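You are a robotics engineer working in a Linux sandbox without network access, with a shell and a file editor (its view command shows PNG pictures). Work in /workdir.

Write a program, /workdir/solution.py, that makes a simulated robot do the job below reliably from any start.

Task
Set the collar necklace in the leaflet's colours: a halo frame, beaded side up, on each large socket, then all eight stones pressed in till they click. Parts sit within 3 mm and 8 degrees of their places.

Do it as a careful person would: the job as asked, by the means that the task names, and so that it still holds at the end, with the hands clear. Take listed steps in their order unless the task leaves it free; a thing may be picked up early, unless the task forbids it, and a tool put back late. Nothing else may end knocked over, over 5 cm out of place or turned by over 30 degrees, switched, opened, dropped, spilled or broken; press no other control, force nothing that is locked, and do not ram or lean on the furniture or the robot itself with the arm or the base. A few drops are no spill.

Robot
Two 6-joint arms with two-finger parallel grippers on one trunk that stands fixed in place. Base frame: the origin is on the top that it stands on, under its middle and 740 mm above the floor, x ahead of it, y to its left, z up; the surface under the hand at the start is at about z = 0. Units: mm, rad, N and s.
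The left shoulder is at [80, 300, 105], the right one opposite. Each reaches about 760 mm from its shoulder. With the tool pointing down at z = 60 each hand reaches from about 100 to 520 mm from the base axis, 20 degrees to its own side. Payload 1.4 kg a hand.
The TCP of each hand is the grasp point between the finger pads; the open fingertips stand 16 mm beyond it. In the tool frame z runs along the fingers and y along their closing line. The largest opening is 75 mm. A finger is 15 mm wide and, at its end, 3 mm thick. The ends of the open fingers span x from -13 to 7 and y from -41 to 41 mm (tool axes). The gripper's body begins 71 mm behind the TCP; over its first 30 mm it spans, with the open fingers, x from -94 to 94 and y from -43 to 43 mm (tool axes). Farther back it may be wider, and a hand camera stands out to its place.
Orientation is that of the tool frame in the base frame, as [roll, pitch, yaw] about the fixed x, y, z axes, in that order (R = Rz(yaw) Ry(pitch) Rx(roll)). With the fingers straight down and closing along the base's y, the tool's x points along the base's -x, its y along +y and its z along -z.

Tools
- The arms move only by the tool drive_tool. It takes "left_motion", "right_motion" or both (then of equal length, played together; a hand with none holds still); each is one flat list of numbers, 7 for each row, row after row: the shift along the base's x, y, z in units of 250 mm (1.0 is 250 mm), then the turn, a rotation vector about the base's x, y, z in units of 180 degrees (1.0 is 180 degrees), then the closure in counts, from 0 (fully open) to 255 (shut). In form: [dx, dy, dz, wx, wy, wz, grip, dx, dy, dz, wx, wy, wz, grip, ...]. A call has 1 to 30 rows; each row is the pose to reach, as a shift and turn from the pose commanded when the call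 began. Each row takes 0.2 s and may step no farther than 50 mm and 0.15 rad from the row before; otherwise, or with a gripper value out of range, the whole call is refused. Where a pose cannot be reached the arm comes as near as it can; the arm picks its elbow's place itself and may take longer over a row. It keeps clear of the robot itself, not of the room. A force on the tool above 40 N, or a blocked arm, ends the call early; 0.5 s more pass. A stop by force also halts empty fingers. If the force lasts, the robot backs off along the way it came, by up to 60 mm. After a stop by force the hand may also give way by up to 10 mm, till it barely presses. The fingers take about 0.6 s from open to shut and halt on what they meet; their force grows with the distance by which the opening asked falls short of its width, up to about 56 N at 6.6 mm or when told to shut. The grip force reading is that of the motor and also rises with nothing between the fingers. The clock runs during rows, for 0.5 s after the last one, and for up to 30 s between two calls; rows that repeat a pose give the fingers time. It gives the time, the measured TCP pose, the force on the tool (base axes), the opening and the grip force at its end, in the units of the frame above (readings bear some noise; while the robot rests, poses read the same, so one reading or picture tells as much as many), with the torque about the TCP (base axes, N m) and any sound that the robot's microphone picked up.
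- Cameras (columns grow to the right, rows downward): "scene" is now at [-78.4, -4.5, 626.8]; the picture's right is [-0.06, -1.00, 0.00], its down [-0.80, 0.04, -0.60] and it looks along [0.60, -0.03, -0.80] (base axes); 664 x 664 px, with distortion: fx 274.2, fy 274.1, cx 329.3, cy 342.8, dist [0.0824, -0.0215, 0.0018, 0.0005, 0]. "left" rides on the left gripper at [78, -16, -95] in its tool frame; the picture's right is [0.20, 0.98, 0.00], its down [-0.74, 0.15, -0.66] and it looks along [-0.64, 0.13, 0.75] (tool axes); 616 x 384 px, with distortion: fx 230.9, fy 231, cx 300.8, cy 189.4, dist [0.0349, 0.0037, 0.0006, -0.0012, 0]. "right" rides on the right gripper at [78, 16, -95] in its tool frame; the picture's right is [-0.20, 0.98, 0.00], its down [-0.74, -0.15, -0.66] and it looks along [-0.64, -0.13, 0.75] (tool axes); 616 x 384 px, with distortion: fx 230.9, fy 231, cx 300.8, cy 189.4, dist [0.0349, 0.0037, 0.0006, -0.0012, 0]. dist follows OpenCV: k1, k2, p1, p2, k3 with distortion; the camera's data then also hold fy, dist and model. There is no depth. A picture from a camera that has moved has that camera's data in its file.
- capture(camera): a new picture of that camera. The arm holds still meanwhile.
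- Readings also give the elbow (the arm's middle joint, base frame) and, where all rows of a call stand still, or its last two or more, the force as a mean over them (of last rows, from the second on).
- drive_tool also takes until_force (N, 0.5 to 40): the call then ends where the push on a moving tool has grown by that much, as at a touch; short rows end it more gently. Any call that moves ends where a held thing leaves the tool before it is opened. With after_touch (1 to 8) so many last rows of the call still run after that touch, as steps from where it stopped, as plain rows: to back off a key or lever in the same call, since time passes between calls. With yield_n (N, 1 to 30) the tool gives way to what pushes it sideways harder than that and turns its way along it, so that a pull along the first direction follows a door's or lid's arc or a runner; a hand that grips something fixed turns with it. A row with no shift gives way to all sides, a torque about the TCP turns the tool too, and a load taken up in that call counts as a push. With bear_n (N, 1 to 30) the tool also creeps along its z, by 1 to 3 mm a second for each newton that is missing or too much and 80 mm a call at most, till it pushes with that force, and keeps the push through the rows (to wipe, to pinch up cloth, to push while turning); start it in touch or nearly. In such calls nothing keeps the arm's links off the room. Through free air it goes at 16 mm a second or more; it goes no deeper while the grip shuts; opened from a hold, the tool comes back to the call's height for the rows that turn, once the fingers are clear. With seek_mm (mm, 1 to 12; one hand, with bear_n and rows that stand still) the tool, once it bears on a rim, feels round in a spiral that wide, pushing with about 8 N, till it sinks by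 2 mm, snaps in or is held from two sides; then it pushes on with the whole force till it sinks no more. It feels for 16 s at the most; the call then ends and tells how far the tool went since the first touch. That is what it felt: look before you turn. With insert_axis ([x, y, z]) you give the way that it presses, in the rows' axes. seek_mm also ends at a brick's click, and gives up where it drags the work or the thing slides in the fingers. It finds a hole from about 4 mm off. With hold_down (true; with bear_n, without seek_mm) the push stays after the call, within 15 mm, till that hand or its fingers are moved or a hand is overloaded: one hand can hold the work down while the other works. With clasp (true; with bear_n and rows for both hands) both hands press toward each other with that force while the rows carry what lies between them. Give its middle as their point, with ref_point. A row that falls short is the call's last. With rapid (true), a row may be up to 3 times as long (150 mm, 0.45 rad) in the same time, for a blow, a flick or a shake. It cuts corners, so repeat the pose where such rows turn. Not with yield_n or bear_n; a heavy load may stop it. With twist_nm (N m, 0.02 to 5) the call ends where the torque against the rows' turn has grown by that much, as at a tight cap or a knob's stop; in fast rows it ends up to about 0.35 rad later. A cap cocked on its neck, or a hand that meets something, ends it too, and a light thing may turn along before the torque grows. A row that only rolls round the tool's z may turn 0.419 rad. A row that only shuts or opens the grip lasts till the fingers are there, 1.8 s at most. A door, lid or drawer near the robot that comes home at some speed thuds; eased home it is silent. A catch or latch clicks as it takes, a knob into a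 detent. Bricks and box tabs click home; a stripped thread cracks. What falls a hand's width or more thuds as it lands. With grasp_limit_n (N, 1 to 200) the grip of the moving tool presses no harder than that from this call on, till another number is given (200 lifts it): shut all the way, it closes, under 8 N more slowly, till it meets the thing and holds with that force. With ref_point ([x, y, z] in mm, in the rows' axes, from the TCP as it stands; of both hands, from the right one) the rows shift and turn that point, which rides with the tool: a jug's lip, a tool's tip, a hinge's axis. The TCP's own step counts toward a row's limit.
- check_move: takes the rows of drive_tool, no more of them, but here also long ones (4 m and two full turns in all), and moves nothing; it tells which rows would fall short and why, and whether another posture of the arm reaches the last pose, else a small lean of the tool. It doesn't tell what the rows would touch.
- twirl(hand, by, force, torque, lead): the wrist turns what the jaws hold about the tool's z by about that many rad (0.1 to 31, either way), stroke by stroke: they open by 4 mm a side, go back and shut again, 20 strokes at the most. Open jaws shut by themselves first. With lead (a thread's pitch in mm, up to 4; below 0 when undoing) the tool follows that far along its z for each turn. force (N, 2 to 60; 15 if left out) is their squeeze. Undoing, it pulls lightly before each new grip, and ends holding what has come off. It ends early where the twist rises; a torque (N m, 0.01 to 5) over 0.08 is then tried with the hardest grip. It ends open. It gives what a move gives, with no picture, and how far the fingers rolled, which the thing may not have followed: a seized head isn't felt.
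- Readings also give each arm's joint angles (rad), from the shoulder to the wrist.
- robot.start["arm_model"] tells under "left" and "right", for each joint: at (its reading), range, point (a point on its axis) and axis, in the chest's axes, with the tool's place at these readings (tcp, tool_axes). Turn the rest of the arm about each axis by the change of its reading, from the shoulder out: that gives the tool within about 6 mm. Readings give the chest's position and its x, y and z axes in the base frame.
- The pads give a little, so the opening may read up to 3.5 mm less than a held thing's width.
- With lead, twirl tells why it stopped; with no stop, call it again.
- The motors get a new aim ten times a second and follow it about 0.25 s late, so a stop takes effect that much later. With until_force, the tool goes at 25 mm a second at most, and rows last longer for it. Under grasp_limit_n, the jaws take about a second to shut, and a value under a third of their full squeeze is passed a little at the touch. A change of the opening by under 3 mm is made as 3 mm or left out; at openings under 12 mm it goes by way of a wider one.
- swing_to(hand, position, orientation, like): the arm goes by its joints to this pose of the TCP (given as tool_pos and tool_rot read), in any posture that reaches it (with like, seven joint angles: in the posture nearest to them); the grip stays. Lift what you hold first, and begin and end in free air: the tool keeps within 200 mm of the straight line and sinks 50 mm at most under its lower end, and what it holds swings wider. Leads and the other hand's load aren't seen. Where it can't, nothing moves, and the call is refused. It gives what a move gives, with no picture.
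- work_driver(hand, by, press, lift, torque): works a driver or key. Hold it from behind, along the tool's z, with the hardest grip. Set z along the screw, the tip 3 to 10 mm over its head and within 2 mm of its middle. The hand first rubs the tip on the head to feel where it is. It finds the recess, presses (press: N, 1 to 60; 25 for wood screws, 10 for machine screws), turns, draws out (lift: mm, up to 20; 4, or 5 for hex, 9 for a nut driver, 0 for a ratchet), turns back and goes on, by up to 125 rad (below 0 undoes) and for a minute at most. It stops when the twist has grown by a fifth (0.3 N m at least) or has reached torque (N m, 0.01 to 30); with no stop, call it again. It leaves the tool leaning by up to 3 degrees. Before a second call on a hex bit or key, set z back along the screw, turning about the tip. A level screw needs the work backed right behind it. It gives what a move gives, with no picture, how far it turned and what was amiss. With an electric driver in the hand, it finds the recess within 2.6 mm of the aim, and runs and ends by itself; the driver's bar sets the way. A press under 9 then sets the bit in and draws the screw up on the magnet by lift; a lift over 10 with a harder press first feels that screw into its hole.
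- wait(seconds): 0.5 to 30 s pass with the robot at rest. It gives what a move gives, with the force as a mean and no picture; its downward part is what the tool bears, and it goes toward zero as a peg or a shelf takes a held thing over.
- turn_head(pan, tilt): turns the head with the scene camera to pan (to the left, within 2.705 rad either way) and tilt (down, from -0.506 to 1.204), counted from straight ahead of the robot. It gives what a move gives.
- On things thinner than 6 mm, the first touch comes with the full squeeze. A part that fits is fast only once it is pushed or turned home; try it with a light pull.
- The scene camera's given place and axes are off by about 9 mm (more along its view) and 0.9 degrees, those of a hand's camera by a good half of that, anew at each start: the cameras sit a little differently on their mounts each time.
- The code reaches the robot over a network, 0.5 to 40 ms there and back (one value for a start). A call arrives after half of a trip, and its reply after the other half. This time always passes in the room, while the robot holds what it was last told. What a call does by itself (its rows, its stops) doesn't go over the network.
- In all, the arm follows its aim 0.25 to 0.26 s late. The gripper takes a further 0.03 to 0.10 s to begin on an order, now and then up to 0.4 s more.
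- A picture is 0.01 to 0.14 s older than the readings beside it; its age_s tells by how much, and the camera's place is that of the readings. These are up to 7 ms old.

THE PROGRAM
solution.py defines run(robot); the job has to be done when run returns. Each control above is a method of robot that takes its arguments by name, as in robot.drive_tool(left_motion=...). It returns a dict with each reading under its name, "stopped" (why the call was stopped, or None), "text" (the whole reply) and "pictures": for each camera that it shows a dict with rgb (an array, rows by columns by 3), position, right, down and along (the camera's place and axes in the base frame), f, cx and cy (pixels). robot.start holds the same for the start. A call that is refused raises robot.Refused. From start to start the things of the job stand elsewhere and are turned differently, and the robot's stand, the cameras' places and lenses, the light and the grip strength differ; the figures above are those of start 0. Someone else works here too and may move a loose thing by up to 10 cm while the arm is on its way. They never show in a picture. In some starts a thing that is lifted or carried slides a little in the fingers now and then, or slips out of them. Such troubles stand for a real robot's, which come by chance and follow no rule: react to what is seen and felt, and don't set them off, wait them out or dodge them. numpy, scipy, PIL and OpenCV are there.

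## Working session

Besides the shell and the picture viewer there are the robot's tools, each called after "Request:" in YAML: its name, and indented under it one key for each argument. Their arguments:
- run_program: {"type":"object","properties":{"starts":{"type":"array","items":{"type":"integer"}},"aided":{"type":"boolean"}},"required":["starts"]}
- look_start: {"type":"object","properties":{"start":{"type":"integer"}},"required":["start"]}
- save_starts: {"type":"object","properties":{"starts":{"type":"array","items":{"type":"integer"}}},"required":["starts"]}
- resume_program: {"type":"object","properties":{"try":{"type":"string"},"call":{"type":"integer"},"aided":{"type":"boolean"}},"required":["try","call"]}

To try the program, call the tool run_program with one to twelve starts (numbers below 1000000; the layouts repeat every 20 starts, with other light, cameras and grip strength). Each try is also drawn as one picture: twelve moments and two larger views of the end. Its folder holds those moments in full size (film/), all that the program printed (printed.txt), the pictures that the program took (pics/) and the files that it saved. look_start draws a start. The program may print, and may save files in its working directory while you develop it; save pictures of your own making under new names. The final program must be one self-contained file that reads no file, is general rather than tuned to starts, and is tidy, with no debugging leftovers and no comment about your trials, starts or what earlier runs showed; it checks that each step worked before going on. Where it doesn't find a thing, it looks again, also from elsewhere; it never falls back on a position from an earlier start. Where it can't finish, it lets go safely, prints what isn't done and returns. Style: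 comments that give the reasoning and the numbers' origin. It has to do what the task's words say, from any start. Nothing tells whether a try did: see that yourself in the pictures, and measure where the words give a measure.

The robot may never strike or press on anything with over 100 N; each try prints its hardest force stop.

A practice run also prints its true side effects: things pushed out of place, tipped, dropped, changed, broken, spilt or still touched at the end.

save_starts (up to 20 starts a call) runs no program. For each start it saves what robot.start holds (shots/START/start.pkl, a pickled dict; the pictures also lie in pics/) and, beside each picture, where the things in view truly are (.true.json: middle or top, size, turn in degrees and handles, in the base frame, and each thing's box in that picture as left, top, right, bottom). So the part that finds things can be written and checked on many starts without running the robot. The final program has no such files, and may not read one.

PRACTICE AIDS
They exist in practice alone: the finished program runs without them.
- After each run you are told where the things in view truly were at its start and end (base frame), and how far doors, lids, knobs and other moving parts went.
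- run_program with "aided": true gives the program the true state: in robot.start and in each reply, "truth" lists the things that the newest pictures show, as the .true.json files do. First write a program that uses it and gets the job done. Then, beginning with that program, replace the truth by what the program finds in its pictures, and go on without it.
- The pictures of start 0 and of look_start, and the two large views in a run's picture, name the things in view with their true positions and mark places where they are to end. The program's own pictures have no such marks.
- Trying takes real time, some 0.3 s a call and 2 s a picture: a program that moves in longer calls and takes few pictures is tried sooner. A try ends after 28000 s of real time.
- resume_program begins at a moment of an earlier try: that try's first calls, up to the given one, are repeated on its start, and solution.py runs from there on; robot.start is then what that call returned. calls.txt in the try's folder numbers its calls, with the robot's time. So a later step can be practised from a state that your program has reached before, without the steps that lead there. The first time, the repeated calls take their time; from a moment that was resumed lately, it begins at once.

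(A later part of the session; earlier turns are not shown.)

```bash
cd /workdir && cat src/80_hands.py
```

```text
# ----------------------------------------------------------- picking and placing

# Leaning by -50 degrees the hand meets the table with its camera, by +37 with its fingers' roots.
LEANS = np.array([-48, -44, -38, -30, -20, -10, 0, 10, 20, 26, 31, 35]) * DEG
FINE_YAWS = np.arange(-180, 180, 5) * DEG
CLEARANCE = 9.0            # by which the fingers open wider than a part
RAKE = 50.0                # by which a part that can't be gripped is pushed along
# Where room is short the hand stands aside, as far as its 12 mm pads allow, or opens less: cost, shift, clearance.
STANCES = sorted((cost + more, aside, clearance) for cost, aside in ((0, 0), (1, -2.7), (1.5, 2.3), (2.5, -5))
                 for more, clearance in ((0, CLEARANCE), (1.5, 5.0)))


@dataclass
class Grip:
    arm: Arm
    R: np.ndarray          # the tool's axes
    point: np.ndarray      # where in the tool's frame the part's middle is to be
    opening: float


def span(part):
    """The opening that clears a part."""
    return 2 * part.shape.radius + CLEARANCE


def pitch_of(axis, yaw):
    """How far an axis leans towards yaw."""
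    return np.arctan2(axis @ heading(yaw), axis[2])


def wrapped(angle):
    return (angle + np.pi) % (2 * np.pi) - np.pi


def tilt_cost(tilt):
    """The cost of letting go of a stone at that tilt, by the turns that it will still need.

    From its centre of mass: under 12 degrees it stands up, under 65 it comes to rest on stud and
    rim, under 97 on its rim, and beyond that on its dome.
    """
    return np.interp(abs(wrapped(tilt)) / DEG, (0, 8, 14, 35, 55, 88, 97, 110), (0, 1, 4, 4, 5.5, 7, 10, 20))


def righted(R, axis):
    """R turned the shortest way till axis, given in its frame, points up."""
    turn = np.cross(R @ axis, UP)
    return rot(unit(turn) * tilt_of(R @ axis)) @ R


class Hands(Stock):
    """Taking parts up and setting them down."""

    def arm_cost(self, arm, T):
        """The cost of working at a pose, for the arm and for its camera."""
        yaw = np.arctan2(-T[0, 1], T[1, 1])
        return self.blindness(T[:3, 3], yaw) + self.strain(arm, T) + self.strain(arm, raised(T, CARRY_Z)) / 10

    def work_cost(self, ground, arm, T, opening):
        """The cost of a pose at which the fingers open to let go."""
        cost = ground.crowding(arm, T, opening - CLEARANCE, opening)
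        return cost if np.isinf(cost) else cost + self.arm_cost(arm, T)

    def grip_at(self, ground, part, arm, R):
        """The cost and the best grip on a part's rim with the tool's axes R."""
        # The tips reach 1.4 mm past the middle of a rim that is in line with them, and so stay clear
        # of a frame under the stone; a rim that lies across them needs twice that. They are longer
        # on the camera's side, so the part is taken a little towards it.
        bite = 2.0 if part.shape is FRAME else 1.4 + 1.4 * abs(part.axis @ R[:, 0])
        width, least, best = 2 * part.shape.radius, np.inf, None
        for cost, aside, clearance in STANCES:
            if cost >= least:
                break
            point = TIP + [1.7 + aside, 0, 0.2 * aside - bite]
            fingers = apply(placed(R, part.middle, point), finger_cloud(width, width + clearance))
            lift = max((ground.support(fingers) - fingers[:, 2]).max() + 0.2, 0)
            if lift < bite:
                grip = Grip(arm, R, point - lift * R[2], width + clearance)
                cost += 1.5 * lift + ground.crowding(arm, placed(R, part.middle, grip.point), width, grip.opening)
                if cost < least:
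                    least, best = cost, grip
        return least + (self.arm_cost(arm, placed(R, part.middle, best.point)) if best else 0), best

    def plan_grip(self, part, extra):
        """The cost and the best grip on a part, given extra(arm, yaw, lean) as the cost of what is to follow."""
        ground, options = self.ground(without=part), []
        for yaw, lean in product(FINE_YAWS, LEANS):
            R = down(yaw, lean)
            # The pads turn a part square to them only if it is nearly so; else it can just be moved.
            askew = abs(np.arcsin(part.axis @ R[:, 1]))
            for arm in self.arms:
                cost = min((askew / (9 * DEG)) ** 2, 6 + 3 * askew) + abs(lean) / (20 * DEG) + extra(arm, yaw, lean)
                options.append((cost + 0.3 * (arm not in self.out), (arm, placed(R, part.middle), span(part))))
        cost, option = self.cheapest(options, lambda arm, T, _: self.grip_at(ground, part, arm, T[:3, :3])[0])
        grip = option and self.grip_at(ground, part, option[0], option[1][:3, :3])[1]
        note('grip',part,cost,option and (option[0].side,round(np.arctan2(-grip.R[0,1],grip.R[1,1])/DEG),round(np.arcsin(grip.R[2,0])/DEG),round(float(grip.point[0]),1),round(float(16.9-grip.point[2]),1),round(grip.opening-2*part.shape.radius)))  #dbg
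        return cost, grip

    def plan_seat(self, arm, held, k):
        """The cost and the tool's axes with which arm best sets a held part on socket k."""
        ground, goal = self.ground(), self.seated(k, held.shape, held.colour).centre
        options = [(0.0, (arm, placed(righted(down(yaw), held.axis), goal, held.centre), span(held))) for yaw in YAWS]
        cost, option = self.cheapest(options, partial(self.work_cost, ground))
        return cost, option and option[1][:3, :3]

    def steer(self, arm, point, target, tolerance, look=None):
        """Bring a point of the tool to target(), and check by the camera (by look, if given).

        The tolerance is along the camera's heading, along the closing line and in height. Each
        trim lands about 0.7 mm at random, so it takes some tries, and the later ones may be less good.
        """
        seen, blocked, far, short = False, 0, 0, 0.0
        for tries in range(28):
            T = arm.tool
            miss, side = target() + short * UP - apply(T, point), unit(T[:3, 1] * [1, 1, 0])
            off = norm(np.array([np.cross(side, UP), side, UP]) @ miss / tolerance)
            if off < 1.2 + max(tries - 8, 0) / 7:
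                if seen:
                    note('steer',tries,miss)  #dbg
                    return
                (look or self.look)(arm)
                seen = True
                continue
            seen, far = False, far + (norm(miss) > 5)
            if far > 4:
                break
            if norm(miss) > 5:
                arm.move(shifted(T, miss), pace=6)
            else:
                arm.trim(point, miss)
            sunk = (apply(T, point) - apply(arm.tool, point))[2]
            blocked += miss[2] < -0.4 and sunk < -0.3 * miss[2] and arm.straining
            if blocked == 2:
                # The hand stands on something. A little short of the aim will do, more won't.
                arm.relax()
                blocked, short = 0, (apply(arm.tool, point) - target())[2] + 0.3
                note('blocked',short,arm.reply[arm.side+'_contact_force'])  #dbg
                if short > 2.3:
                    raise Trouble(f"the {arm.side} hand meets something {short:.1f} mm over its aim")
        raise Trouble(f"the {arm.side} hand stays {norm(miss):.1f} mm off its aim")

    def sight(self, arm, part, doubt=1.0):
        """Find a part again in a new picture, where errors of the hand's place cancel."""
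        patch = Patch(self.look(arm), part.middle)
        found = fit_part(part, [patch], patch.shifts(doubt * np.array([1, 1, 0.35])), rounds=8)
        note('sight',found.centre-part.centre,found.score,part.score)  #dbg
        if found.score < 0.05 or norm(found.centre - part.centre) > 2.5 * doubt:
            self.loose.remove(part)
            raise Trouble(f"the {part} isn't where it was")
        part.centre = found.centre

    def gauge(self, arm):
        """Measure the held part's place between the fingers, which centre it but may let it slide."""
        if arm.empty:
            raise Trouble(f"the {self.held} isn't between the fingers")
        view = copy(self.look(arm))
        view.T = arm.mount
        patch = Patch(view, self.held.middle)
        found = fit_part(self.held, [patch], patch.shifts((1.5, 0.3, 0.5)), rounds=9)
        free = fit_part(found, [patch], patch.shifts((1, 0.5, 0.5)), [(0, 0.2, 0)])  #dbg
        note('gauge',found.centre,found.centre-self.held.centre,found.score,'w',arm.opening,'free',free.centre-found.centre,np.cross(found.axis,free.axis)/DEG,free.score)  #dbg
        self.held = found

    def pick(self, part, grip):
        arm = grip.arm
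        self.tag = 'pick'  #dbg
        over = part.top + 5 - apply(placed(grip.R, part.middle, grip.point), finger_cloud(0, 0))[:, 2].min()
        self.travel(arm, placed(grip.R, part.middle + (over + 3) * UP, grip.point), grip.opening)
        self.sight(arm, part, 2.0)
        self.steer(arm, grip.point, lambda: part.middle + over * UP, (1.5, 1.2, 3))
        arm.move(placed(grip.R, part.middle + 2.5 * UP, grip.point), pace=5)
        self.sight(arm, part)
        # A stone on its stud tips if one finger reaches it much before the other.
        self.steer(arm, grip.point, lambda: part.middle, (1.5, 0.8 if part.shape is FRAME else 0.45, 0.5),
                   lambda arm: self.sight(arm, part))
        held = part.moved(np.linalg.inv(arm.tool))
        arm.close()
        self.loose.remove(part)
        axis = unit(held.axis * [1, abs(held.axis[1]) > np.sin(20 * DEG), 1])
        self.held = replace(held, axis=axis, centre=held.middle * [1, 0, 1] + axis * part.shape.rim / 2)
        self.gauge(arm)
        arm.move(raised(arm.tool, CARRY_Z), pace=6)
        self.gauge(arm)

    def let_go(self, arm):
        """Take the push off, open the fingers and draw them up. Gives the part as it was left."""
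        arm.send([arm.q + np.clip(arm.order - arm.q, -FRICTION / 2, FRICTION / 2)] * 2)
        part, self.held = self.held.moved(arm.tool), None
        arm.release(span(part))
        arm.move(raised(arm.tool, CARRY_Z), pace=5)
        return part

    def set_down(self, arm, k):
        """Stand the held part on a free spot of the mat, handy for socket k; as upright as the hand can lean."""
        ground, held = self.ground(), self.held
        self.tag = 'down'  #dbg
        fitter = min(self.arms, key=lambda a: norm(a.foot - self.socket(k)))
        spots = grid_points(range(-120, 111, 10), range(-220, 221, 10)) * [1, 1, 0] + BOARD_Z * UP
        spots = spots[ground.height(spots, int(held.shape.radius) + 12) <= BOARD_Z]
        spots = spots[norm(spots[:, None] - apply(flat_pose(*self.collar), SOCKETS)).min(1) > 45]
        costs = (sum(np.maximum(np.abs(norm(spots - a.foot) - 300) - 50, 0) / 40 for a in (arm, fitter))
                 + norm(spots - self.socket(2)) / 200 + 0.5 * (ground.height(spots, 32) > BOARD_Z))
        needed, hull = -pitch_of(down(0) @ held.axis, 0), held.hull
        options = []
        for cost, spot in sorted(zip(costs, spots), key=lambda pair: pair[0])[:60:5]:
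            for lean in {np.clip(needed, min(most, 0), max(most, 0)) for most in LEANS}:
                for yaw in YAWS[::2]:
                    R = down(yaw, lean)
                    options.append((cost + tilt_cost(tilt_of(R @ held.axis)) + abs(lean) / (40 * DEG),
                                    (arm, placed(R, spot, hull[np.argmin(hull @ R[2])]), span(held))))
        cost, option = self.cheapest(options, partial(self.work_cost, ground))
        if option is None:
            raise Trouble(f"there is no room to set the {held} down")
        R = option[1][:3, :3]
        lowest = hull[np.argmin(hull @ R[2])]
        spot = apply(option[1], lowest)
        note('down',spot,cost,needed/DEG,tilt_of(R@held.axis)/DEG)  #dbg
        self.travel(arm, placed(R, spot + 8 * UP, lowest))
        self.gauge(arm)
        self.steer(arm, lowest, lambda: spot + 2 * UP, (4, 4, 1.2))
        arm.lower(lowest, 5)
        self.look(arm)
        note('touch',apply(arm.tool,lowest)-spot)  #dbg
        self.loose.append(self.let_go(arm))

    def plan_rake(self, part):
        """The cost and the best push that takes a part into the open: arm, first pose, opening, last pose.

        With the far pad of a wide open hand, the hand itself is over the part's goal from the start.
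        Shut fingers can also lean sideways, which lets the other arm reach across.
        """
        ground, options = self.ground(without=part), []
        floor, radius = ground.support(part.middle), part.shape.radius
        margin = max(m for m in range(int(radius)) if ground.height(part.middle, m) <= floor + 1 or m == 0)
        styles = [(66, 0)] + [(0, roll * DEG) for roll in (-26, -13, 0, 13, 26)]
        for yaw, side in product(FINE_YAWS, (1, -1)):
            way = side * heading(yaw + np.pi / 2)
            # The way must be free and not lead towards the robot; its end should be clear of walls and handy.
            goal = part.middle + (RAKE - 5) * way
            if (ground.height(part.middle + np.outer(np.arange(5, RAKE + 6, 5), way), margin).max() > floor + 1
                    or norm(self.pillars - goal).min() < min(norm(self.pillars - part.middle).min(), 170)):
                continue
            handy = abs(min(norm(goal - arm.foot) for arm in self.arms) - 300) / 30
            handy += sum(ground.height(goal, room) > floor + 1 for room in (12, 20)) + 9 * (not ground.open(goal))
            for (opening, roll), lean, aside in product(styles, LEANS[2:-1], (1, -2, -5, -8)):
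                # The finger comes down 5 mm behind the part; shut fingers are 6 mm thick.
                tip = part.middle + ((opening / 2 or -3) - radius - 5) * way
                tip[2] = floor + 2.5 + 6 * abs(np.sin(lean)) + 3 * abs(np.sin(roll))
                first = placed(rot(roll * heading(yaw)) @ down(yaw, lean), tip, TIP + [aside, 0, 0])
                cost = handy + (abs(lean) + abs(roll)) / (20 * DEG) + (aside / 6) ** 2
                options += [(cost, (arm, first, opening, shifted(first, RAKE * way))) for arm in self.arms]

        def room(arm, first, opening, last):
            cost = 0.0
            for T in (first, (first + last) / 2, last):
                cost += ground.crowding(arm, T, opening, opening) / 2 if np.isfinite(cost) else 0
            return cost if np.isinf(cost) else cost + self.arm_cost(arm, first) + self.strain(arm, last) / 2

        return self.cheapest(options, room)

    def rake(self, part, arm, first, opening, last):
        """Push a part along. It may roll, so it has to be looked for afterwards."""
        self.tag = 'rake'  #dbg
        note('rake',arm.side,apply(first,TIP),apply(last,TIP),first[:3,2],opening)  #dbg
        self.travel(arm, raised(first, part.top + 10), opening)
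        self.steer(arm, TIP, lambda: apply(raised(first, part.top + 6), TIP), (1.2, 1.2, 3))
        self.steer(arm, TIP, lambda: apply(first, TIP), (1.2, 2, 0.8))
        # Should the part still be here afterwards, then this push has failed.
        self.failures.append(self.attempt)
        self.loose.remove(part)
        self.last_seen = part.centre + (last - first)[:3, 3]
        arm.move(last, pace=4)
        arm.move(raised(arm.tool, CARRY_Z), pace=6)

    def aim(self, arm, k, foot, offset, tolerance):
        """Hold foot just over socket k, where the shoulder's arc will take it down to the socket's middle."""
        arc = arm.levers(foot)[:, 1]
        self.steer(arm, foot, lambda: self.socket(k) + offset + 1.5 * UP + 3 * arc / arc[2] * [1, 1, 0], tolerance)

    def carry(self, arm, k):
        """Take the held part over socket k, after a look at what is there."""
        # The pads give by up to 3.5 mm.
        if not -4.5 < arm.opening - 2 * self.held.shape.radius < 1.0:
            raise Trouble(f"the fingers are {arm.opening:.1f} mm apart, so they don't hold the {self.held} by its rim")
        R = self.plan_seat(arm, self.held, k)[1]
        if R is None:
            raise Trouble(f"the {arm.side} hand has no room at socket {k + 1}")
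        self.tag = 'seat'  #dbg
        if self.held.shape is LARGE:
            # With the hand a little past it, the camera sees the frame clear of the stone.
            past = placed(R, self.socket(k) + 14 * UP - 22 * unit(R[:, 0] * [1, 1, 0]), self.held.foot)
            self.travel(arm, past if np.isfinite(self.work_cost(self.ground(), arm, past, span(self.held)))
                        else placed(R, self.socket(k) + 35 * UP, self.held.foot))
            self.check_frames([self.look(arm)], [k])
        self.travel(arm, placed(R, self.socket(k) + 12 * UP, self.held.foot))
        self.gauge(arm)

    def check_frames(self, views, sockets):
        """Make sure that the frames on these sockets still lie there, as far as the views show them."""
        ground = Ground(self.collar, [])
        for k in sockets:
            place = self.seated(k, FRAME, None).centre
            frame = recognise_frame(views, place, ground)
            if best_views(views, place) and not (frame and norm((frame.centre - place)[:2]) < 3.5):
                self.last_seen = place
                raise Trouble(f"the {self.frames.pop(k)} frame doesn't lie on socket {k + 1}")

    def find_socket(self, arm, k, rim, least):
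        """Let the held part down on socket k, trying to and fro, till its foot is least under the socket's top.

        rim is the foot's height there when it has missed. One camera can't tell a part that has slid
        out of the fingers from one that has slid along them, but a stop above rim does.
        """
        ahead, clicks = unit(-arm.tool[:3, 0] * [1, 1, 0]), arm.clicks
        for offset in (0, 0, 1.2, -1.2, 0, 2.2, -2.2):
            foot = self.held.foot
            self.aim(arm, k, foot, offset * ahead, (0.5, 0.5, 1.0))
            arm.lower(foot, 8.5)
            self.gauge(arm)
            place = apply(arm.tool, self.held.foot) - self.socket(k)
            note('frame down' if self.held.shape is FRAME else 'stud down',k,offset,place)  #dbg
            if arm.clicks > clicks or place[2] < -least and norm(place[:2]) < 2.5:
                return
            sight = self.held.middle - arm.mount[:3, 3]
            self.held.centre -= sight / (arm.tool[:3, :3] @ sight)[2] * np.clip(place[2] - rim - 0.6, 0, 1.5)
            arm.move(placed(arm.tool[:3, :3], self.socket(k) + 4 * UP, self.held.foot), pace=4)
        raise Trouble(f"the {self.held} doesn't find socket {k + 1}")

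    def seat_frame(self, arm, k):
        """Lay the held frame over socket k. Its hole leaves 1.8 mm all round; the plate lies 3.7 mm lower."""
        self.carry(arm, k)
        self.find_socket(arm, k, 0.0, 1.9)
        self.frames[k] = self.let_go(arm).colour
        self.check_frames([self.look(arm)], [k])

    def seat_stone(self, arm, k):
        """Set the held stone's stud into the funnel of socket k and press till it clicks."""
        self.carry(arm, k)
        clicks = arm.clicks
        # A stud's round tip stops 0.7 mm under the socket's top on its rim, and 2.6 mm in its funnel.
        self.find_socket(arm, k, -0.7, 1.6)
        if arm.clicks == clicks:
            arm.press(self.held.foot, (12, 18, 22))
        colour, shape = self.held.colour, self.held.shape
        self.clicked[k] = arm.clicks > clicks
        if self.clicked[k]:
            self.stones[k] = colour
        self.let_go(arm)
        if not self.clicked[k]:
            # Held a little askew or too deep, a stone doesn't go home; let go, it can right itself.
            self.loose.append(Part(shape, colour, self.socket(k) + (shape.foot - 2.8) * UP, UP))
            self.press_home(self.loose[-1], k)

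    def press_home(self, stone, k):
        """Press on the dome of a stone that stands in socket k with the shut fingertips."""
        ground, crown = self.ground(without=stone), stone.centre + stone.shape.dome * UP
        self.tag = 'top'  #dbg
        options = [(abs(lean) / 8 + 0.6 * (arm not in self.out), (arm, placed(down(yaw, lean * DEG), crown), span(stone)))
                   for arm in self.arms for yaw in YAWS for lean in (0, -10, 10)]
        chosen = self.cheapest(options, partial(self.work_cost, ground))[1]
        if chosen is None:
            raise Trouble(f"no hand reaches socket {k + 1}")
        arm, T, opening = chosen
        self.travel(arm, raised(T, crown[2] + 8), opening)
        self.sight(arm, stone)
        if norm((stone.centre - self.socket(k))[:2]) > 2.5:
            raise Trouble(f"the {stone} doesn't stand in socket {k + 1}")
        arm.set_fingers(0)
        clicks = arm.clicks
        self.aim(arm, k, TIP, (crown[2] - SOCKET_Z + 1) * UP, (1.0, 0.7, 1.0))
        arm.lower(TIP, 7)
        note('top down',apply(arm.tool,TIP)-crown)  #dbg
        arm.press(TIP, (12, 18, 24, 30))
        self.clicked[k] = arm.clicks > clicks
        if not self.clicked[k]:
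            raise Trouble(f"the {stone} doesn't click into socket {k + 1}")
        self.loose.remove(stone)
        self.stones[k] = stone.colour
        arm.move(raised(arm.tool, CARRY_Z), pace=5)
```

```bash
cd /workdir && cat src/90_job.py
```

```text
# ------------------------------------------------------------------- the job

TRIES = 16            # grips on parts of one colour without filling a socket; an overturned stone takes four
SETBACKS = 40


class Job(Hands):
    """Deciding what to do next."""

    def __init__(self, robot):
        super().__init__(robot)
        self.colours = None       # of the frames and of the stones, from the leaflet
        self.tries = Counter()    # by colour, since a socket was last filled with it
        self.presses = Counter()  # by socket, since a stone was last taken out of it
        self.unfound = 0          # how many parts the last search left missing
        self.checked = set()      # the sockets that have had their last look
        self.stuck = 0            # tries at setting down what the hand holds

    def wanted(self):
        """The sockets to fill, with their colours; for stones only once no frame is left to be laid."""
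        frames = [(k, colour) for k, colour in enumerate(self.colours[0]) if k not in self.frames]
        stones = [(k, colour) for k, colour in enumerate(self.colours[1])
                  if k not in self.stones and (k >= 5 or k in self.frames)]
        frames, stones = ([(k, colour) for k, colour in places if self.tries[colour] < TRIES]
                          for places in (frames, stones))
        return frames or stones

    def socket_under(self, part):
        """The empty socket of its colour in which a loose part stands already, if there is one."""
        done, colours = (self.frames, self.colours[0]) if part.shape is FRAME else (self.stones, self.colours[1])
        for k, colour in enumerate(colours):
            if k not in done and colour == part.colour and (part.shape is not LARGE or k in self.frames):
                off = part.centre - self.seated(k, part.shape, colour).centre
                height, tilt = (1.2, 6) if part.shape is FRAME else (3.0, 15)
                if norm(off[:2]) < 2.3 and abs(off[2]) < height and tilt_of(part.axis) < tilt * DEG:
                    return k
        return None

    def in_the_way(self, part):
        """Whether a part lies where another one, or the fingers round it, must go."""
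        if self.socket_under(part) is not None:
            return False
        return any(norm((part.centre - self.socket(k))[:2]) < part.shape.radius + (12 if k in self.frames or k >= 5 else 22)
                   for k in range(8) if k not in self.stones)

    def next_task(self):
        """The part to take next and its socket, which is None if it is only to be moved or turned over."""
        for part in self.loose:
            if self.tries[part.colour] < TRIES and (part.colour is None or self.in_the_way(part)):
                return part, None
        # Parts of one colour go to their sockets without crossing over; what has failed often waits.
        wanted = self.wanted()
        costs = np.reshape([[norm(p.centre - self.socket(k)) ** 2 + 1e7 * (p.colour != colour) for p in self.loose]
                            for k, colour in wanted], (len(wanted), len(self.loose)))
        tasks = [(self.loose[column], wanted[row][0]) for row, column in zip(*linear_sum_assignment(costs))
                 if costs[row, column] < 1e7]
        return min(tasks, default=(None, None), key=lambda task: self.tries[task[0].colour] // 8 + sum(
            norm(T[:2, 3] - task[0].centre[:2]) < 40 for _, T in self.failures) // 2)

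    def handle(self, part, k):
        """Take a part one step on: to its socket if one grip does it, else upright to a handy spot."""
        self.last_seen = part.centre
        if not on_post(part):
            found = self.inspect(part)
            self.loose.remove(part)
            if found is None:
                raise Trouble(f"the {part} isn't where it was")
            self.loose.append(found)
            if found.colour != part.colour:
                return
            part = found
        note('== handle',part,part.centre,tilt_of(part.axis)/DEG,'->',k)  #dbg
        under = self.socket_under(part)
        if under is not None:
            if part.shape is FRAME or self.clicked.get(under):
                self.loose.remove(part)
                (self.frames if part.shape is FRAME else self.stones)[under] = part.colour
                return
            self.presses[under] = (self.presses[under] + 1) % 3
            if self.presses[under]:
                return self.press_home(part, under)
            k = None
        if k is not None and tilt_of(part.axis) < 8 * DEG:
            seats = {}

            def seating(arm, yaw, lean):
                if abs(lean) > (11 if part.shape is FRAME else 21) * DEG:
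                    return np.inf
                if (arm, lean) not in seats:
                    axis = down(0, lean)[2]
                    held = replace(part, axis=axis, centre=TIP + [1.7, 0, -1.4] + axis * part.shape.rim / 2)
                    seats[arm, lean] = self.plan_seat(arm, held, k)[0]
                return seats[arm, lean]

            cost, grip = self.plan_grip(part, seating)
            if cost < 9:
                self.pick(part, grip)
                return (self.seat_frame if part.shape is FRAME else self.seat_stone)(grip.arm, k)

        def righting(arm, yaw, lean):
            needed = wrapped(lean - pitch_of(part.axis, yaw))
            return min(tilt_cost(last - needed) + abs(last) / (25 * DEG)
                       for last in (0, np.clip(needed, LEANS[1], LEANS[-2]), np.clip(needed, LEANS[0], LEANS[-1])))

        cost, grip = self.plan_grip(part, righting)
        # Wedged between a wall and the arm's own foot, a part has to be pushed into the open first.
        cost -= 0.6 * tilt_cost(tilt_of(part.axis))
        if cost > 7.5:
            self.retire()
            effort, push = self.plan_rake(part)
            note('rake?',effort,cost)  #dbg
            if effort < cost + 5:
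                return self.rake(part, *push)
        if grip is None:
            raise Trouble(f"no hand can get at the {part}")
        self.pick(part, grip)
        self.set_down(grip.arm, 2 if k is None else k)

    def unload(self):
        """Set down what a setback has left in the hand; failing that, let go of it just over the ground."""
        arm = self.out[0]
        self.last_seen = apply(arm.tool, self.held.centre)
        self.stuck += 1
        if not arm.empty and self.stuck < 3:
            self.set_down(arm, 2)
        else:
            if not arm.empty and self.stuck < 4:
                hull = self.held.moved(arm.tool).hull
                arm.move(shifted(arm.tool, min(self.ground().depth(hull) + 2, 0) * UP), pace=5)
            self.let_go(arm)
        self.stuck = 0

    def look_over(self):
        """Check the finished sockets. A stone that doesn't show there counts as missing again."""
        sockets = sorted(set(self.stones) - self.checked)
        self.checked.update(sockets)
        self.tag = 'check'  #dbg
        views, ground = self.survey([self.socket(k) for k in sockets]), Ground(self.collar, [])
        for k in sockets:
            stone = self.seated(k, LARGE if k < 5 else MINI, self.stones[k])
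            found = recognise_stone(views, stone.middle, ground)
            note('check',k,found and (str(found),found.centre-stone.centre,round(tilt_of(found.axis)/DEG),round(float(found.score),2)))  #dbg
            if not (found and found.colour == stone.colour and found.score > 0.1 and norm(found.centre - stone.centre) < 3):
                print(f"The {stone} doesn't show in socket {k + 1}.")
                self.last_seen = stone.centre
                del self.stones[k]

    def step(self):
        """Do the next thing; False once nothing is left that could be done."""
        if self.held:
            self.unload()
        if sum(self.missing.values()) > self.unfound:
            self.take_stock(self.last_seen)
        self.unfound = sum(self.missing.values())
        self.colours = self.colours or self.pattern()
        part, k = self.next_task()
        if part:
            done = len(self.frames) + len(self.stones)
            self.tries[part.colour] += 1
            self.handle(part, k)
            if len(self.frames) + len(self.stones) > done:
                self.tries[part.colour] = 0
        elif self.wanted():
            # What is wanted isn't at hand: search again from other sides, and doubt what no socket wants.
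            for colour in {colour for _, colour in self.wanted()}:
                self.tries[colour] += 4
            surplus = Counter(p.colour for p in self.parts) - Counter(sum(self.colours, []))
            self.loose, self.unfound = [p for p in self.loose if p.colour not in surplus], 0
            raise Trouble("a part is missing")
        elif set(self.stones) - self.checked:
            self.look_over()
        else:
            return False
        return True

    def retire(self):
        """Leave the hands empty and clear of the work."""
        if self.held:
            self.unload()
        for arm in list(self.out):
            self.park(arm)

    def persist(self, action, patience):
        """Repeat action while it gives True or fails, up to so many setbacks."""
        while patience:
            try:
                if not action():
                    return
            except (Trouble, self.robot.Refused, np.linalg.LinAlgError) as trouble:
                print(f"Setback: {trouble}.")
                note('!! ',trouble)  #dbg
                patience -= 1
                self.failures += filter(None, [self.attempt])
                for arm in self.out:
                    arm.relax()

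    def report(self):
        undone = [f"the frame on socket {k + 1}" for k in range(5) if k not in self.frames]
        undone += [f"the stone in socket {k + 1}" for k in range(8) if k not in self.stones]
        print(f"Not done: {', '.join(undone)}." if undone else "All five frames are laid and all eight stones have clicked.")


def run(robot):
    job = Job(robot)
    job.persist(job.step, SETBACKS)
    job.persist(job.retire, 5)
    job.report()
```

```bash
cd /workdir && cat src/20_model.py src/50_ground.py src/60_bench.py
```

```text
# ------------------------------------------------------- the kit's measures
# All in mm, measured by fitting these outlines to hand camera pictures. The job is worked in
# the board's frame: the origin on the table under its middle, x away from the robot.

BOARD_HALF = np.array([145.0, 250.0])
BOARD_Z, RIM_Z = 8.0, 12.0
POSTS = np.array([(20, 135), (20, 191), (-36, 191), (20, -135), (20, -191)], float)
POST_R, POST_Z, POST_SEAT = 5.73, 18.0, 15.1   # the white posts that the frames come on
HOLDERS = [(x, y, 6.38, 3.07) for x, y in [(-36, 135), (-92, 135), (-36, -135), (-36, -191), (-92, -135)]]
HOLDERS += [(x, y, 5.05, 2.24) for x, y in [(-92, 191), (-92, -191), (76, -135)]]   # x, y, radius, bore
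HOLDER_Z = 14.5
RIM_WIDTH = 6.0
LEAFLET_X, LEAFLET_LEAN = 168.0, 31.5 * DEG     # its lower edge behind the board, and how it leans back

# The collar's frame has its origin in the middle of the neck ring; its sockets lie on two arcs
# towards -x, listed from +y to -y (from left to right for the robot).
COLLAR_ON_BOARD = (30.0, 0.0)
PLATE_Z, SOCKET_Z = 10.3, 14.0
CLICK_DEPTH = 4.1                              # of a stud's tip under its socket's top, once home
NECK_R, BAND_R = 59.16, 66.74
LARGE_AT, LARGE_ARC, LARGE_LOBE = np.array([-54, -27, 0, 27, 54]) * DEG, 83.0, 16.66
MINI_AT, MINI_ARC, MINI_LOBE, STEM = np.array([-19, 0, 19]) * DEG, 118.0, 10.69, 7.28
SOCKETS = np.r_[-LARGE_ARC * heading(LARGE_AT), -MINI_ARC * heading(MINI_AT)] + SOCKET_Z * UP

RED, BLUE, WARM = np.array([1.0, 0, 0]), np.array([0, 0, 1.0]), np.array([0.7, 0.3, 0])

# A finger's outline as its camera sees it: tool x, distance outward from the pad, tool z. It runs
# down the far edge, over the tip and up the outside; the ends lead on into the gripper's body.
FINGER = np.array([[-50.86, 2.31, -35.0], [-6.38, -0.45, 14.39], [4.95, 0.47, 16.96],
                   [6.19, 2.72, 16.37], [6.31, 7.58, -11.45], [6.35, 22.81, -48.0]])
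TIP = np.array([-0.5, 0.0, 16.9])              # the middle between the fingers' ends
# The gripper's body and the wrist, as tool x, half width and z. The fingers' roots and the camera's
# radius were measured by leaning the hand till it met the table; the rest is the robot's data.
BODY = np.array([(x, y, z) for x, half, z in ((-100, 43, -57), (-80, 43, -60), (-60, 43, -65), (-40, 43, -71),
                                              (-10, 43, -71), (20, 43, -71), (20, 43, -101), (-94, 43, -101),
                                              (50, 15, -95), (-50, 45, -170), (45, 45, -170))
                 for y in np.linspace(-half, half, 7)])
CAMERA_R = 16.0


def placed(R, where, point=TIP):
    """The pose with axes R that has its point at where."""
    return pose(R, np.asarray(where, float) - R @ point)


def arc(centre, radius, first, last, z, count, inward=False):
    """Points and tangents of a level arc; its inside is the bright side unless inward."""
    a = np.linspace(first, last, count)
    points = np.r_[centre[:2], z] - radius * heading(a)
    return points, heading(a + (np.pi / 2 if inward else -np.pi / 2))


def joined(pieces):
    return [np.concatenate(column) for column in zip(*pieces)]


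def collar_outline():
    middle = np.zeros(2)
    pieces = [arc(middle, NECK_R, -148 * DEG, 148 * DEG, PLATE_Z, 100, inward=True)]
    for s in (1, -1):
        pieces.append(arc(middle, BAND_R, s * 74 * DEG, s * 148 * DEG, PLATE_Z, 28))
        for k, first, last, count in ((2, -5, 165, 22), (1, 20, 85, 8), (0, 37, 58, 3)):
            pieces.append(arc(SOCKETS[2 + s * k], LARGE_LOBE, s * first * DEG, s * last * DEG, PLATE_Z, count))
    for socket, a in zip(SOCKETS[5:], MINI_AT):
        pieces.append(arc(socket, MINI_LOBE, a - 120 * DEG, a + 120 * DEG, PLATE_Z, 20))
        for s in (1, -1):
            stem = -np.outer([101, 104, 107], heading(a)) + s * STEM * heading(a + np.pi / 2) + PLATE_Z * UP
            pieces.append((stem, np.tile(-s * heading(a), (3, 1))))
    return joined(pieces)


def board_marks():
    """The fixed white rings and posts, with the colour channel that shows each best."""
    pieces = []
    for x, y, radius, bore in HOLDERS:
        pieces.append((*arc((x, y), radius, 0, 330 * DEG, HOLDER_Z, 12), np.tile(RED, (12, 1))))
        pieces.append((*arc((x, y), bore, 0, 315 * DEG, HOLDER_Z, 8, inward=True), np.tile(RED, (8, 1))))
    for post in POSTS:
        pieces.append((*arc(post, POST_R, 0, 330 * DEG, POST_Z, 12), np.tile(BLUE, (12, 1))))
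    return joined(pieces)


def board_sides(eye):
    """The rim's top edges that stand against the table as seen from eye."""
    pieces = [(np.zeros((0, 3)),) * 3]
    for k in range(4):
        out, along = heading(k * np.pi / 2), heading((k - 1) * np.pi / 2)
        middle = out * BOARD_HALF[k % 2] + RIM_Z * UP
        if (middle - eye) @ out > 0:
            points = middle + np.outer(np.linspace(-0.96, 0.96, 30) * BOARD_HALF[1 - k % 2], along)
            pieces.append((points, np.tile(along, (30, 1)), np.tile(WARM, (30, 1))))
    return joined(pieces)


COLLAR_EDGE, BOARD_MARKS = collar_outline(), board_marks()


def on_collar(xy, margin=0.0):
    """Whether points of the collar's frame lie over its plate, widened by margin."""
    x, y = np.moveaxis(np.asarray(xy)[..., :2], -1, 0)
    r, a = np.hypot(x, y), np.abs(np.arctan2(y, -x))
    inside = (r > NECK_R - margin) & (r < np.where(a < 62 * DEG, 92, BAND_R) + margin) & (a < 152 * DEG)
    for k, socket in enumerate(SOCKETS):
        inside |= np.hypot(x - socket[0], y - socket[1]) < (LARGE_LOBE if k < 5 else MINI_LOBE) + margin
    for b in MINI_AT:
        inside |= (np.abs(y * np.cos(b) - x * np.sin(b)) < STEM + margin) & (x < 0) & (r > 90) & (r < MINI_ARC)
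    return inside


def finger_points(outline, side, opening):
    return (outline + [0, opening / 2, 0]) * [1, side, 1]


def finger_edges(opening, eye):
    """Points and tangents of both fingers' outlines in the tool's frame."""
    pieces = []
    for side in (1, -1):
        corners = finger_points(FINGER, side, opening)
        for k, count in enumerate((30, 3, 2, 14, 24)):
            # The pad's far edge is an outline only while the camera sees that pad.
            if k < 2 and opening / 2 - side * eye[1] < 2:
                continue
            a, b = corners[k:k + 2]
            margin = 0.08 if count > 3 else 0.3
            pieces.append((a + np.outer(np.linspace(margin, 1 - margin, count), b - a),
                           np.tile(side * unit(b - a), (count, 1))))
    return joined(pieces)


def hide_hand(view, opening):
    """Blank the gripper in a view that is posed in the tool's frame."""
    view.blank(np.array([[x, y, z] for x in (14, 20) for y in (-52, 52) for z in (-68, -100)]))
    pad = np.array([[-27, 0, -10], [6, 0, -11]])
    root = np.array([[-75, 0, -62], [10, 0, -62], [11, 26, -56], [6, 26, -80], [-60, 26, -62]])
    for side in (1, -1):
        view.blank(finger_points(np.r_[FINGER[1:5], pad], side, opening))
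        view.blank(finger_points(np.r_[FINGER[[0, 4, 5]], pad, root], side, opening))
    view.clear = cv2.erode(view.clear, np.ones((3, 3), np.uint8))


def fit_mount(view, opening, nominal):
    """The camera's true pose in the tool's frame, from the fingers that it sees."""
    information = np.diag(1 / np.array([6, 6, 6, 0.4 * DEG, 0.4 * DEG, 0.4 * DEG]) ** 2)
    view.T = nominal
    for reach in (22, 14, 8, 4, 2, 1.5):
        points, tangents = finger_edges(opening, view.eye)
        offset, slope, step = view.edges(points, tangents, (0.3, 0.2, 0.5), reach)
        rows = -twist_rows(points, slope, view.eye)[step > 0]
        view.T = nudge(view.T, robust_step(rows, offset[step > 0], information, gap(nominal, view.T), reach)[0])
    return view.T

# ------------------------------------------------------- room for the hands

class Ground:
    """A height map of everything that a hand could touch, in cells of 1 mm."""
    LOW, CELLS = np.array([-480.0, -640.0]), (860, 1280)

    def __init__(self, collar, robot_parts, parts=()):
        xs, ys = (low + np.arange(count) for low, count in zip(self.LOW, self.CELLS))
        beyond = np.maximum(np.abs(xs)[:, None] - BOARD_HALF[0], np.abs(ys) - BOARD_HALF[1])
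        self.z = np.where(beyond > 0, 0, np.where(beyond > -RIM_WIDTH, RIM_Z, BOARD_Z)).astype(np.float32)
        self.z += np.maximum(xs - LEAFLET_X + 4, 0)[:, None] / np.tan(LEAFLET_LEAN)
        lying = flat_pose(*collar)
        cells = np.round(collar[:2] - self.LOW).astype(int) + np.mgrid[-135:136, -135:136].reshape(2, -1).T
        cells = cells[on_collar((cells + self.LOW - collar[:2]) @ lying[:2, :2])]
        self.z[tuple(cells.T)] = np.maximum(self.z[tuple(cells.T)], PLATE_Z)
        self.flat = self.z.copy()
        discs = [(*p[:2], 4.5, SOCKET_Z) for p in apply(lying, SOCKETS)]
        discs += [(*p, POST_R, POST_Z) for p in POSTS] + [(x, y, r, HOLDER_Z) for x, y, r, _ in HOLDERS]
        discs += [(*p.centre[:2], p.shape.radius, p.top) for p in parts] + robot_parts
        self.robot_parts = robot_parts
        for x, y, radius, z in discs:
            rows, columns = (np.flatnonzero(np.abs(d) <= radius) for d in (xs - x, ys - y))
            inside = np.hypot(xs[rows, None] - x, ys[columns] - y) <= radius
            self.z[np.ix_(rows, columns)] = np.maximum(self.z[np.ix_(rows, columns)], z * inside)
        self.wide = {0: self.z}

    def height(self, points, margin=0, layer=None):
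        """The highest thing within margin of each point."""
        if margin not in self.wide:
            disc = cv2.getStructuringElement(cv2.MORPH_ELLIPSE, (2 * margin + 1,) * 2)
            self.wide[margin] = cv2.dilate(self.z, disc)
        cell = np.clip(np.round(np.asarray(points)[..., :2] - self.LOW), 0, np.array(self.CELLS) - 1).astype(int)
        return (self.wide[margin] if layer is None else layer)[cell[..., 0], cell[..., 1]]

    def support(self, points):
        """The height of the table, the board or the collar's plate."""
        return self.height(points, layer=self.flat)

    def open(self, points):
        """Whether a part could lie there: between the mast and the leaflet, and not within the robot."""
        return np.all([points[..., 0] < LEAFLET_X - 8, points[..., 0] > self.robot_parts[0][0] + 20]
                      + [norm(points[..., :2] - (x, y)) > radius + 8 for x, y, radius, z in self.robot_parts if z > 1], 0)

    def edges(self):
        """Points on all that the map knows to show an edge, the ruler at the near rim and the leaflet's foot."""
        marked = (cv2.morphologyEx(self.z, cv2.MORPH_GRADIENT, np.ones((2, 2))) > 1.9) | (self.z > self.flat)
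        marked &= self.z < 40
        x, y = (-self.LOW).astype(int)
        marked[x - 137:x - 131, y - 240:y + 240] = marked[x + int(LEAFLET_X) - 5:x + int(LEAFLET_X) + 5] = True
        top, foot = (way(self.z, np.ones((3, 3)))[marked] for way in (cv2.dilate, cv2.erode))
        return np.concatenate([np.c_[np.argwhere(marked) + self.LOW, z] for z in (top, (top + foot) / 2, foot)])

    def depth(self, points, margin=0):
        return (self.height(points, margin) - points[..., 2]).max()

    def crowding(self, arm, T, shut, opening):
        """The cost of a pose for a hand that opens between two widths; infinite where it would hit."""
        # The hand's lean is good to about a degree, which is 2 mm at its body.
        body = apply(T, arm.body)
        if self.depth(body, 6) > -3:
            return np.inf
        fingers = apply(T, finger_cloud(shut, opening))
        depths = np.array([self.depth(fingers, margin) for margin in (0, 1, 2, 4)])
        if depths[0] > 1.2:
            return np.inf
        return np.clip(depths - 0.3, 0, 1.5) @ [3.0, 2.0, 1.0, 0.3] + 0.2 * np.clip(self.depth(body, 12) + 9, 0, 10)


@lru_cache(maxsize=None)
def finger_cloud(shut, opening):
    """Points on both fingers as they move between two widths. They widen away from the camera."""
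    points = []
    for z in np.r_[16.5, 14.4, 12, 9, 6:-58:-5]:
        far = np.interp(z, (-57, 14.4, 16.5), (-100, -6.4, -5.5))
        thick = np.interp(z, (-57, -35, -11, 16.5), (25, 17.5, 7.6, 3.0))
        xs, ys = np.linspace(far, 6.2, 7), np.linspace(shut / 2, opening / 2 + thick, 4)
        points.append(np.stack(np.broadcast_arrays(xs[:, None], np.r_[ys, -ys], z), -1).reshape(-1, 3))
    return np.concatenate(points)

# ----------------------------------------------------- looking and travelling

CARRY_Z = 38.0            # fingertips in transit: a held stone clears one on the rim by 7 mm and can't fall far
YAWS = np.arange(-180, 180, 15) * DEG


def raised(T, z):
    """T lifted till its fingertips are at least at z."""
    return shifted(T, max(z - apply(T, TIP)[2], 0) * UP)


class Bench:
    """Both arms and what is known of the things before them."""

    def __init__(self, robot):
        self.robot = robot
        # Till the board is found, take it to lie straight ahead; that does for parking the arms.
        self.board, self.collar = flat_pose(320, 0, 0), np.r_[COLLAR_ON_BOARD, 0]
        self.arms = [Arm(robot, side, self.board) for side in ("left", "right")]
        self.out = list(self.arms)          # the arms that aren't parked
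        self.loose = []                     # the parts that are still to be set
        self.frames, self.stones = {}, {}   # the colours that are set, by socket
        self.clicked = {}                   # whether it clicked, for each socket that a stone was left in
        self.held = None                    # the part in a hand, in that tool's frame
        self.last_seen = None               # the place of the part that is being worked on
        self.attempt = None                 # the arm and the goal of the last travel
        self.failures = []                  # the attempts that ended in a setback
        self.rng = np.random.default_rng(0)

    @property
    def parts(self):
        """All parts that lie or sit somewhere."""
        return (self.loose + [self.seated(k, FRAME, colour) for k, colour in self.frames.items()]
                + [self.seated(k, LARGE if k < 5 else MINI, colour) for k, colour in self.stones.items()])

    def seated(self, k, shape, colour):
        foot = PLATE_Z if shape is FRAME else SOCKET_Z - CLICK_DEPTH
        return Part(shape, colour, np.r_[self.socket(k)[:2], foot + shape.foot], UP)

    def socket(self, k):
        return apply(flat_pose(*self.collar), SOCKETS[k])

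    def ground(self, without=None):
        # The head's mast stands at the base's origin; each arm's foot on a flush plate 200 mm long.
        *feet, mast = self.pillars[:, :2]
        robot_parts = [(*mast, 55, 700)] + [(*foot, 52, 150) for foot in feet]
        robot_parts += [(*foot + y * self.board[1, :2], 48, 0.5) for foot in feet for y in (-68, 68)]
        return Ground(self.collar, robot_parts, [p for p in self.parts if p is not without])

    def look(self, arm):
        """Take a picture with a hand's camera, and place it, the arm and the collar by it."""
        view = arm.capture()
        for other in self.arms:
            other.hide(view, *((2, 46) if other is arm else ()))
        parts = self.parts + ([self.held.moved(arm.tool)] if self.held else [])
        view.hidden = [(p.middle, p.shape.radius + (0 if p.shape is FRAME else 1.5)) for p in parts if not on_post(p)]
        collar = locate(arm, view, self.collar, (1, 1, DEG))
        if collar is not None:
            self.collar = collar
        event('view',T=view.T,side=arm.side,mount=arm.mount,opening=arm.opening,collar=self.collar,placed=view.placed,tag=getattr(self,'tag',''),held=self.held and vars(self.held)|{'shape':self.held.shape.name})  #dbg
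        return view

    def overview(self):
        """Park the arms and find board and collar with the head's camera; gives its view."""
        for arm in list(self.out):
            self.park(arm)
        pan, tilt = self.robot.start["head pan, tilt"]
        for turn in ((0, 0), (0.12, 0), (-0.12, 0.05), (0, -0.12)):
            if any(turn):
                self.robot.turn_head(pan=pan + turn[0], tilt=min(tilt + turn[1], 1.2))
            found = find_board(self.robot.capture(camera="scene")["pictures"]["scene"])
            if found:
                break
        else:
            raise Trouble("the head's camera doesn't show the board with the collar")
        board, view, collar = found
        shift = gap(board, self.board)
        if norm(shift[:3]) + 300 * abs(shift[5]) > 10:
            self.board, self.loose = board, []
            for arm in self.arms:
                arm.forget(board)
        if norm((collar - self.collar) * [1, 1, 100]) > 3:
            self.collar = collar
        for arm in self.arms:
            arm.hide(view)
        return view

    @property
    def pillars(self):
        """Where the arms' feet and the head's mast stand."""
        return np.array([arm.foot for arm in self.arms] + [np.linalg.inv(self.board)[:3, 3]])

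    def cramp(self, arm, T):
        """How far the hand comes into the zones round the pillars where the robot may hold it back."""
        hand = apply(T, np.r_[arm.body, [TIP]])[:, None]
        return ([125, 125, 135] - norm((hand - self.pillars)[..., :2])).max()

    def strain(self, arm, T):
        """The cost of a pose for an arm: near its limits or the robot, stretched out or across the other's side."""
        across = apply(self.board, T[:3, 3])[1] * (-1 if arm.side == "left" else 1)
        q = arm.solve(T) if across < 260 and norm(T[:2, 3] - arm.foot[:2]) < 620 else None
        # Folded by more than 148 degrees, the arm comes near itself.
        if q is None or arm.room(q) < 2 * DEG or q[2] > 148 * DEG:
            return np.inf
        return (max(1 - arm.room(q) / (12 * DEG), 0) + 2 * max(q[2] - 2.0, 0) + 0.25 * abs(q[5])
                + max(across, 0) / 150 + max(across - 150, 0) / 40 + max(self.cramp(arm, T) - 20, 0) / 50)

    def reachable(self, arm, T, opening):
        """Whether the robot lets a hand come down to a pose, with 5 mm to spare towards itself.

        It judges by the fingers as they are, so a wider opening has to be spared as well.
        """
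        reach, spare = norm(T[:3, 3] - arm.foot), 5 + max(opening - arm.opening, 0) / 3
        if self.cramp(arm, T) < 0 and all(reach < norm(T[:3, 3] - other.foot) + 200 for other in self.arms):
            return True
        inward = unit(min((self.pillars - T[:3, 3]) * [1, 1, 0], key=norm))
        goals = placed(down(0), self.hub(arm, 90)), raised(T, 60), shifted(T, spare * inward)
        path = [arm.solve(goal) for goal in goals]
        if any(q is None for q in path):
            return False
        path = [(arm.q + path[0]) / 2, path[0], (path[0] + path[1]) / 2, *path[1:]]
        return len(path) not in arm.held_back(path)

    def room_cost(self, ground, arm, T, opening):
        """The cost of a pose for a hand with that opening, and for its arm."""
        cost = ground.crowding(arm, T, 0, opening)
        return cost if np.isinf(cost) else cost + self.strain(arm, T)

    def grudge(self, arm, T):
        """The cost of a pose like those that have failed: within 40 mm across and 25 degrees."""
        return sum(max(3 - 5 * norm((T - failed)[:3, :3].ravel()), 0) for which, failed in self.failures
                   if which is arm and norm((T - failed)[:2, 3]) < 40)

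    def cheapest(self, options, extra):
        """Of (cost, (arm, pose, opening, ...)) pairs, the cheapest in reach once the slow extra(*option) is added.

        After setbacks the costs are shaken a little, so that nothing is tried again just as it was.
        """
        best, shake = (np.inf, None), 0.3 * min(len(self.failures), 4)
        options = [(cost + shake * self.rng.random(), option) for cost, option in options]
        for cost, option in sorted(options, key=lambda pair: pair[0]):
            if cost >= best[0]:
                break
            cost += self.grudge(*option[:2]) + extra(*option)
            if cost < best[0] and self.reachable(*option[:3]):
                best = cost, option
        return best

    def hub(self, arm, z):
        """A place in the open, ahead of an arm and towards the robot's middle."""
        return arm.foot + 290 * unit([1, -0.5 if arm.side == "left" else 0.5, 0]) @ self.board[:3, :3] + z * UP

    def park(self, arm):
        """Draw an arm back beside its own foot, out of the other's way and the head camera's."""
        out = 1 if arm.side == "left" else -1
        goal = np.linalg.inv(self.board) @ placed(down(0.2 * out, -25 * DEG), arm.pivots[0] * [1, 1, 0]
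                                                  + [185, 35 * out, 125])
        self.sweep(arm, goal, 0)
        self.out.remove(arm)

    def travel(self, arm, goal, opening=None):
        """Bring a hand to goal. Only one arm at a time is out over the board."""
        for other in list(self.out):
            if other is not arm:
                self.park(other)
        self.out, self.attempt = [arm], (arm, goal)
        self.sweep(arm, goal, opening)

    def sweep(self, arm, goal, opening=None, pace=30.0):
        """Lift the hand, take it round whatever is in the way, and let it down to goal."""
        ground, here = self.ground(), arm.tool
        if apply(here, TIP)[2] < CARRY_Z - 6:
            arm.move(raised(here, CARRY_Z), pace=9)
            here = arm.tool
        over = raised(goal, CARRY_Z)
        hub = self.hub(arm, max(55, min(apply(here, TIP)[2], apply(over, TIP)[2])))
        halfway = placed(here[:3, :3], apply(over, TIP)), placed(over[:3, :3], apply(here, TIP))
        away, back = (shifted(T, 90 * self.board[0, :3]) for T in (here, over))
        best = np.inf, None
        for via in ([], halfway[:1], halfway[1:], [away, back], [placed(down(0), hub)],
                    [placed(here[:3, :3], hub), placed(over[:3, :3], hub)], [away, placed(down(0), hub), back],
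                    [raised(here, 100), raised(over, 100)]):
            path = arm.route(list(via) + [over], pace)
            if path:
                poses = [arm.true(q)[0] for q in path]
                points = np.array([apply(T, np.r_[arm.body, [TIP]]) for T in poses])
                depth = max(min(ground.depth(points, 8), 3), ground.depth(points, 3))
                if depth < 4 and max(self.cramp(arm, T) for T in poses) > 0:
                    depth = 4 if arm.held_back(path[::-(len(path) // 30 + 1)][::-1]) else depth
                best = min(best, (depth, path), key=lambda pair: pair[0])
                if depth < 0:
                    break
        note('travel',arm.side,apply(goal,TIP),'depth',best[0],len(via))  #dbg
        if best[0] > 6:
            raise Trouble(f"the {arm.side} hand finds no free way")
        arm.follow(best[1], opening)
        if over[2, 3] > goal[2, 3] + 0.5:
            arm.move(goal)

    def viewpoint(self, point, arms, height, slant, earlier):
        """An arm, a pose and an opening with which its camera sees point well: at that slant, from a new side."""
        ground, options = self.ground(), []
        # The camera sees best a little behind the fingertips; if need be it looks between them.
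        stances = (0, 0.45 * height - 5, 20), (1.0, -25, 75), (1.7, -65, 75), (2.5, -110, 75)
        for arm, yaw, lean, (cost, ahead, opening) in product(arms, YAWS, (0, -15, -30, 20), stances):
            T = placed(down(yaw, lean * DEG), np.r_[point[:2], height] + ahead * heading(yaw))
            sight = unit(apply(T, arm.mount[:3, 3]) - point)
            cost += sum(2.5 * max(1 - norm(sight - unit(v.eye - point)) / 0.75, 0) for v in earlier)
            cost += abs(tilt_of(sight) - slant) / (30 * DEG) + self.blindness(point, yaw) + 0.6 * (arm not in self.out)
            options.append((cost, (arm, T, opening)))
        return self.cheapest(options, partial(self.room_cost, ground))[1]

    def blindness(self, point, yaw):
        """The cost of looking from point away from the collar, whose edges place a picture best."""
        away = point[:2] - self.collar[:2]
        return 0.5 * (1 + heading(yaw)[:2] @ unit(away)) * min(norm(away) / 150, 1)

    def views_of(self, point, count, height, slant=25 * DEG, arms=None, earlier=()):
        """Up to count new views of point, each from another side, with the fingertips at that height."""
        views = []
        for _ in range(count):
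            found = self.viewpoint(point, arms or self.arms, height, slant, [*earlier, *views])
            if found:
                self.travel(*found)
                views.append(self.look(found[0]))
        return views
```

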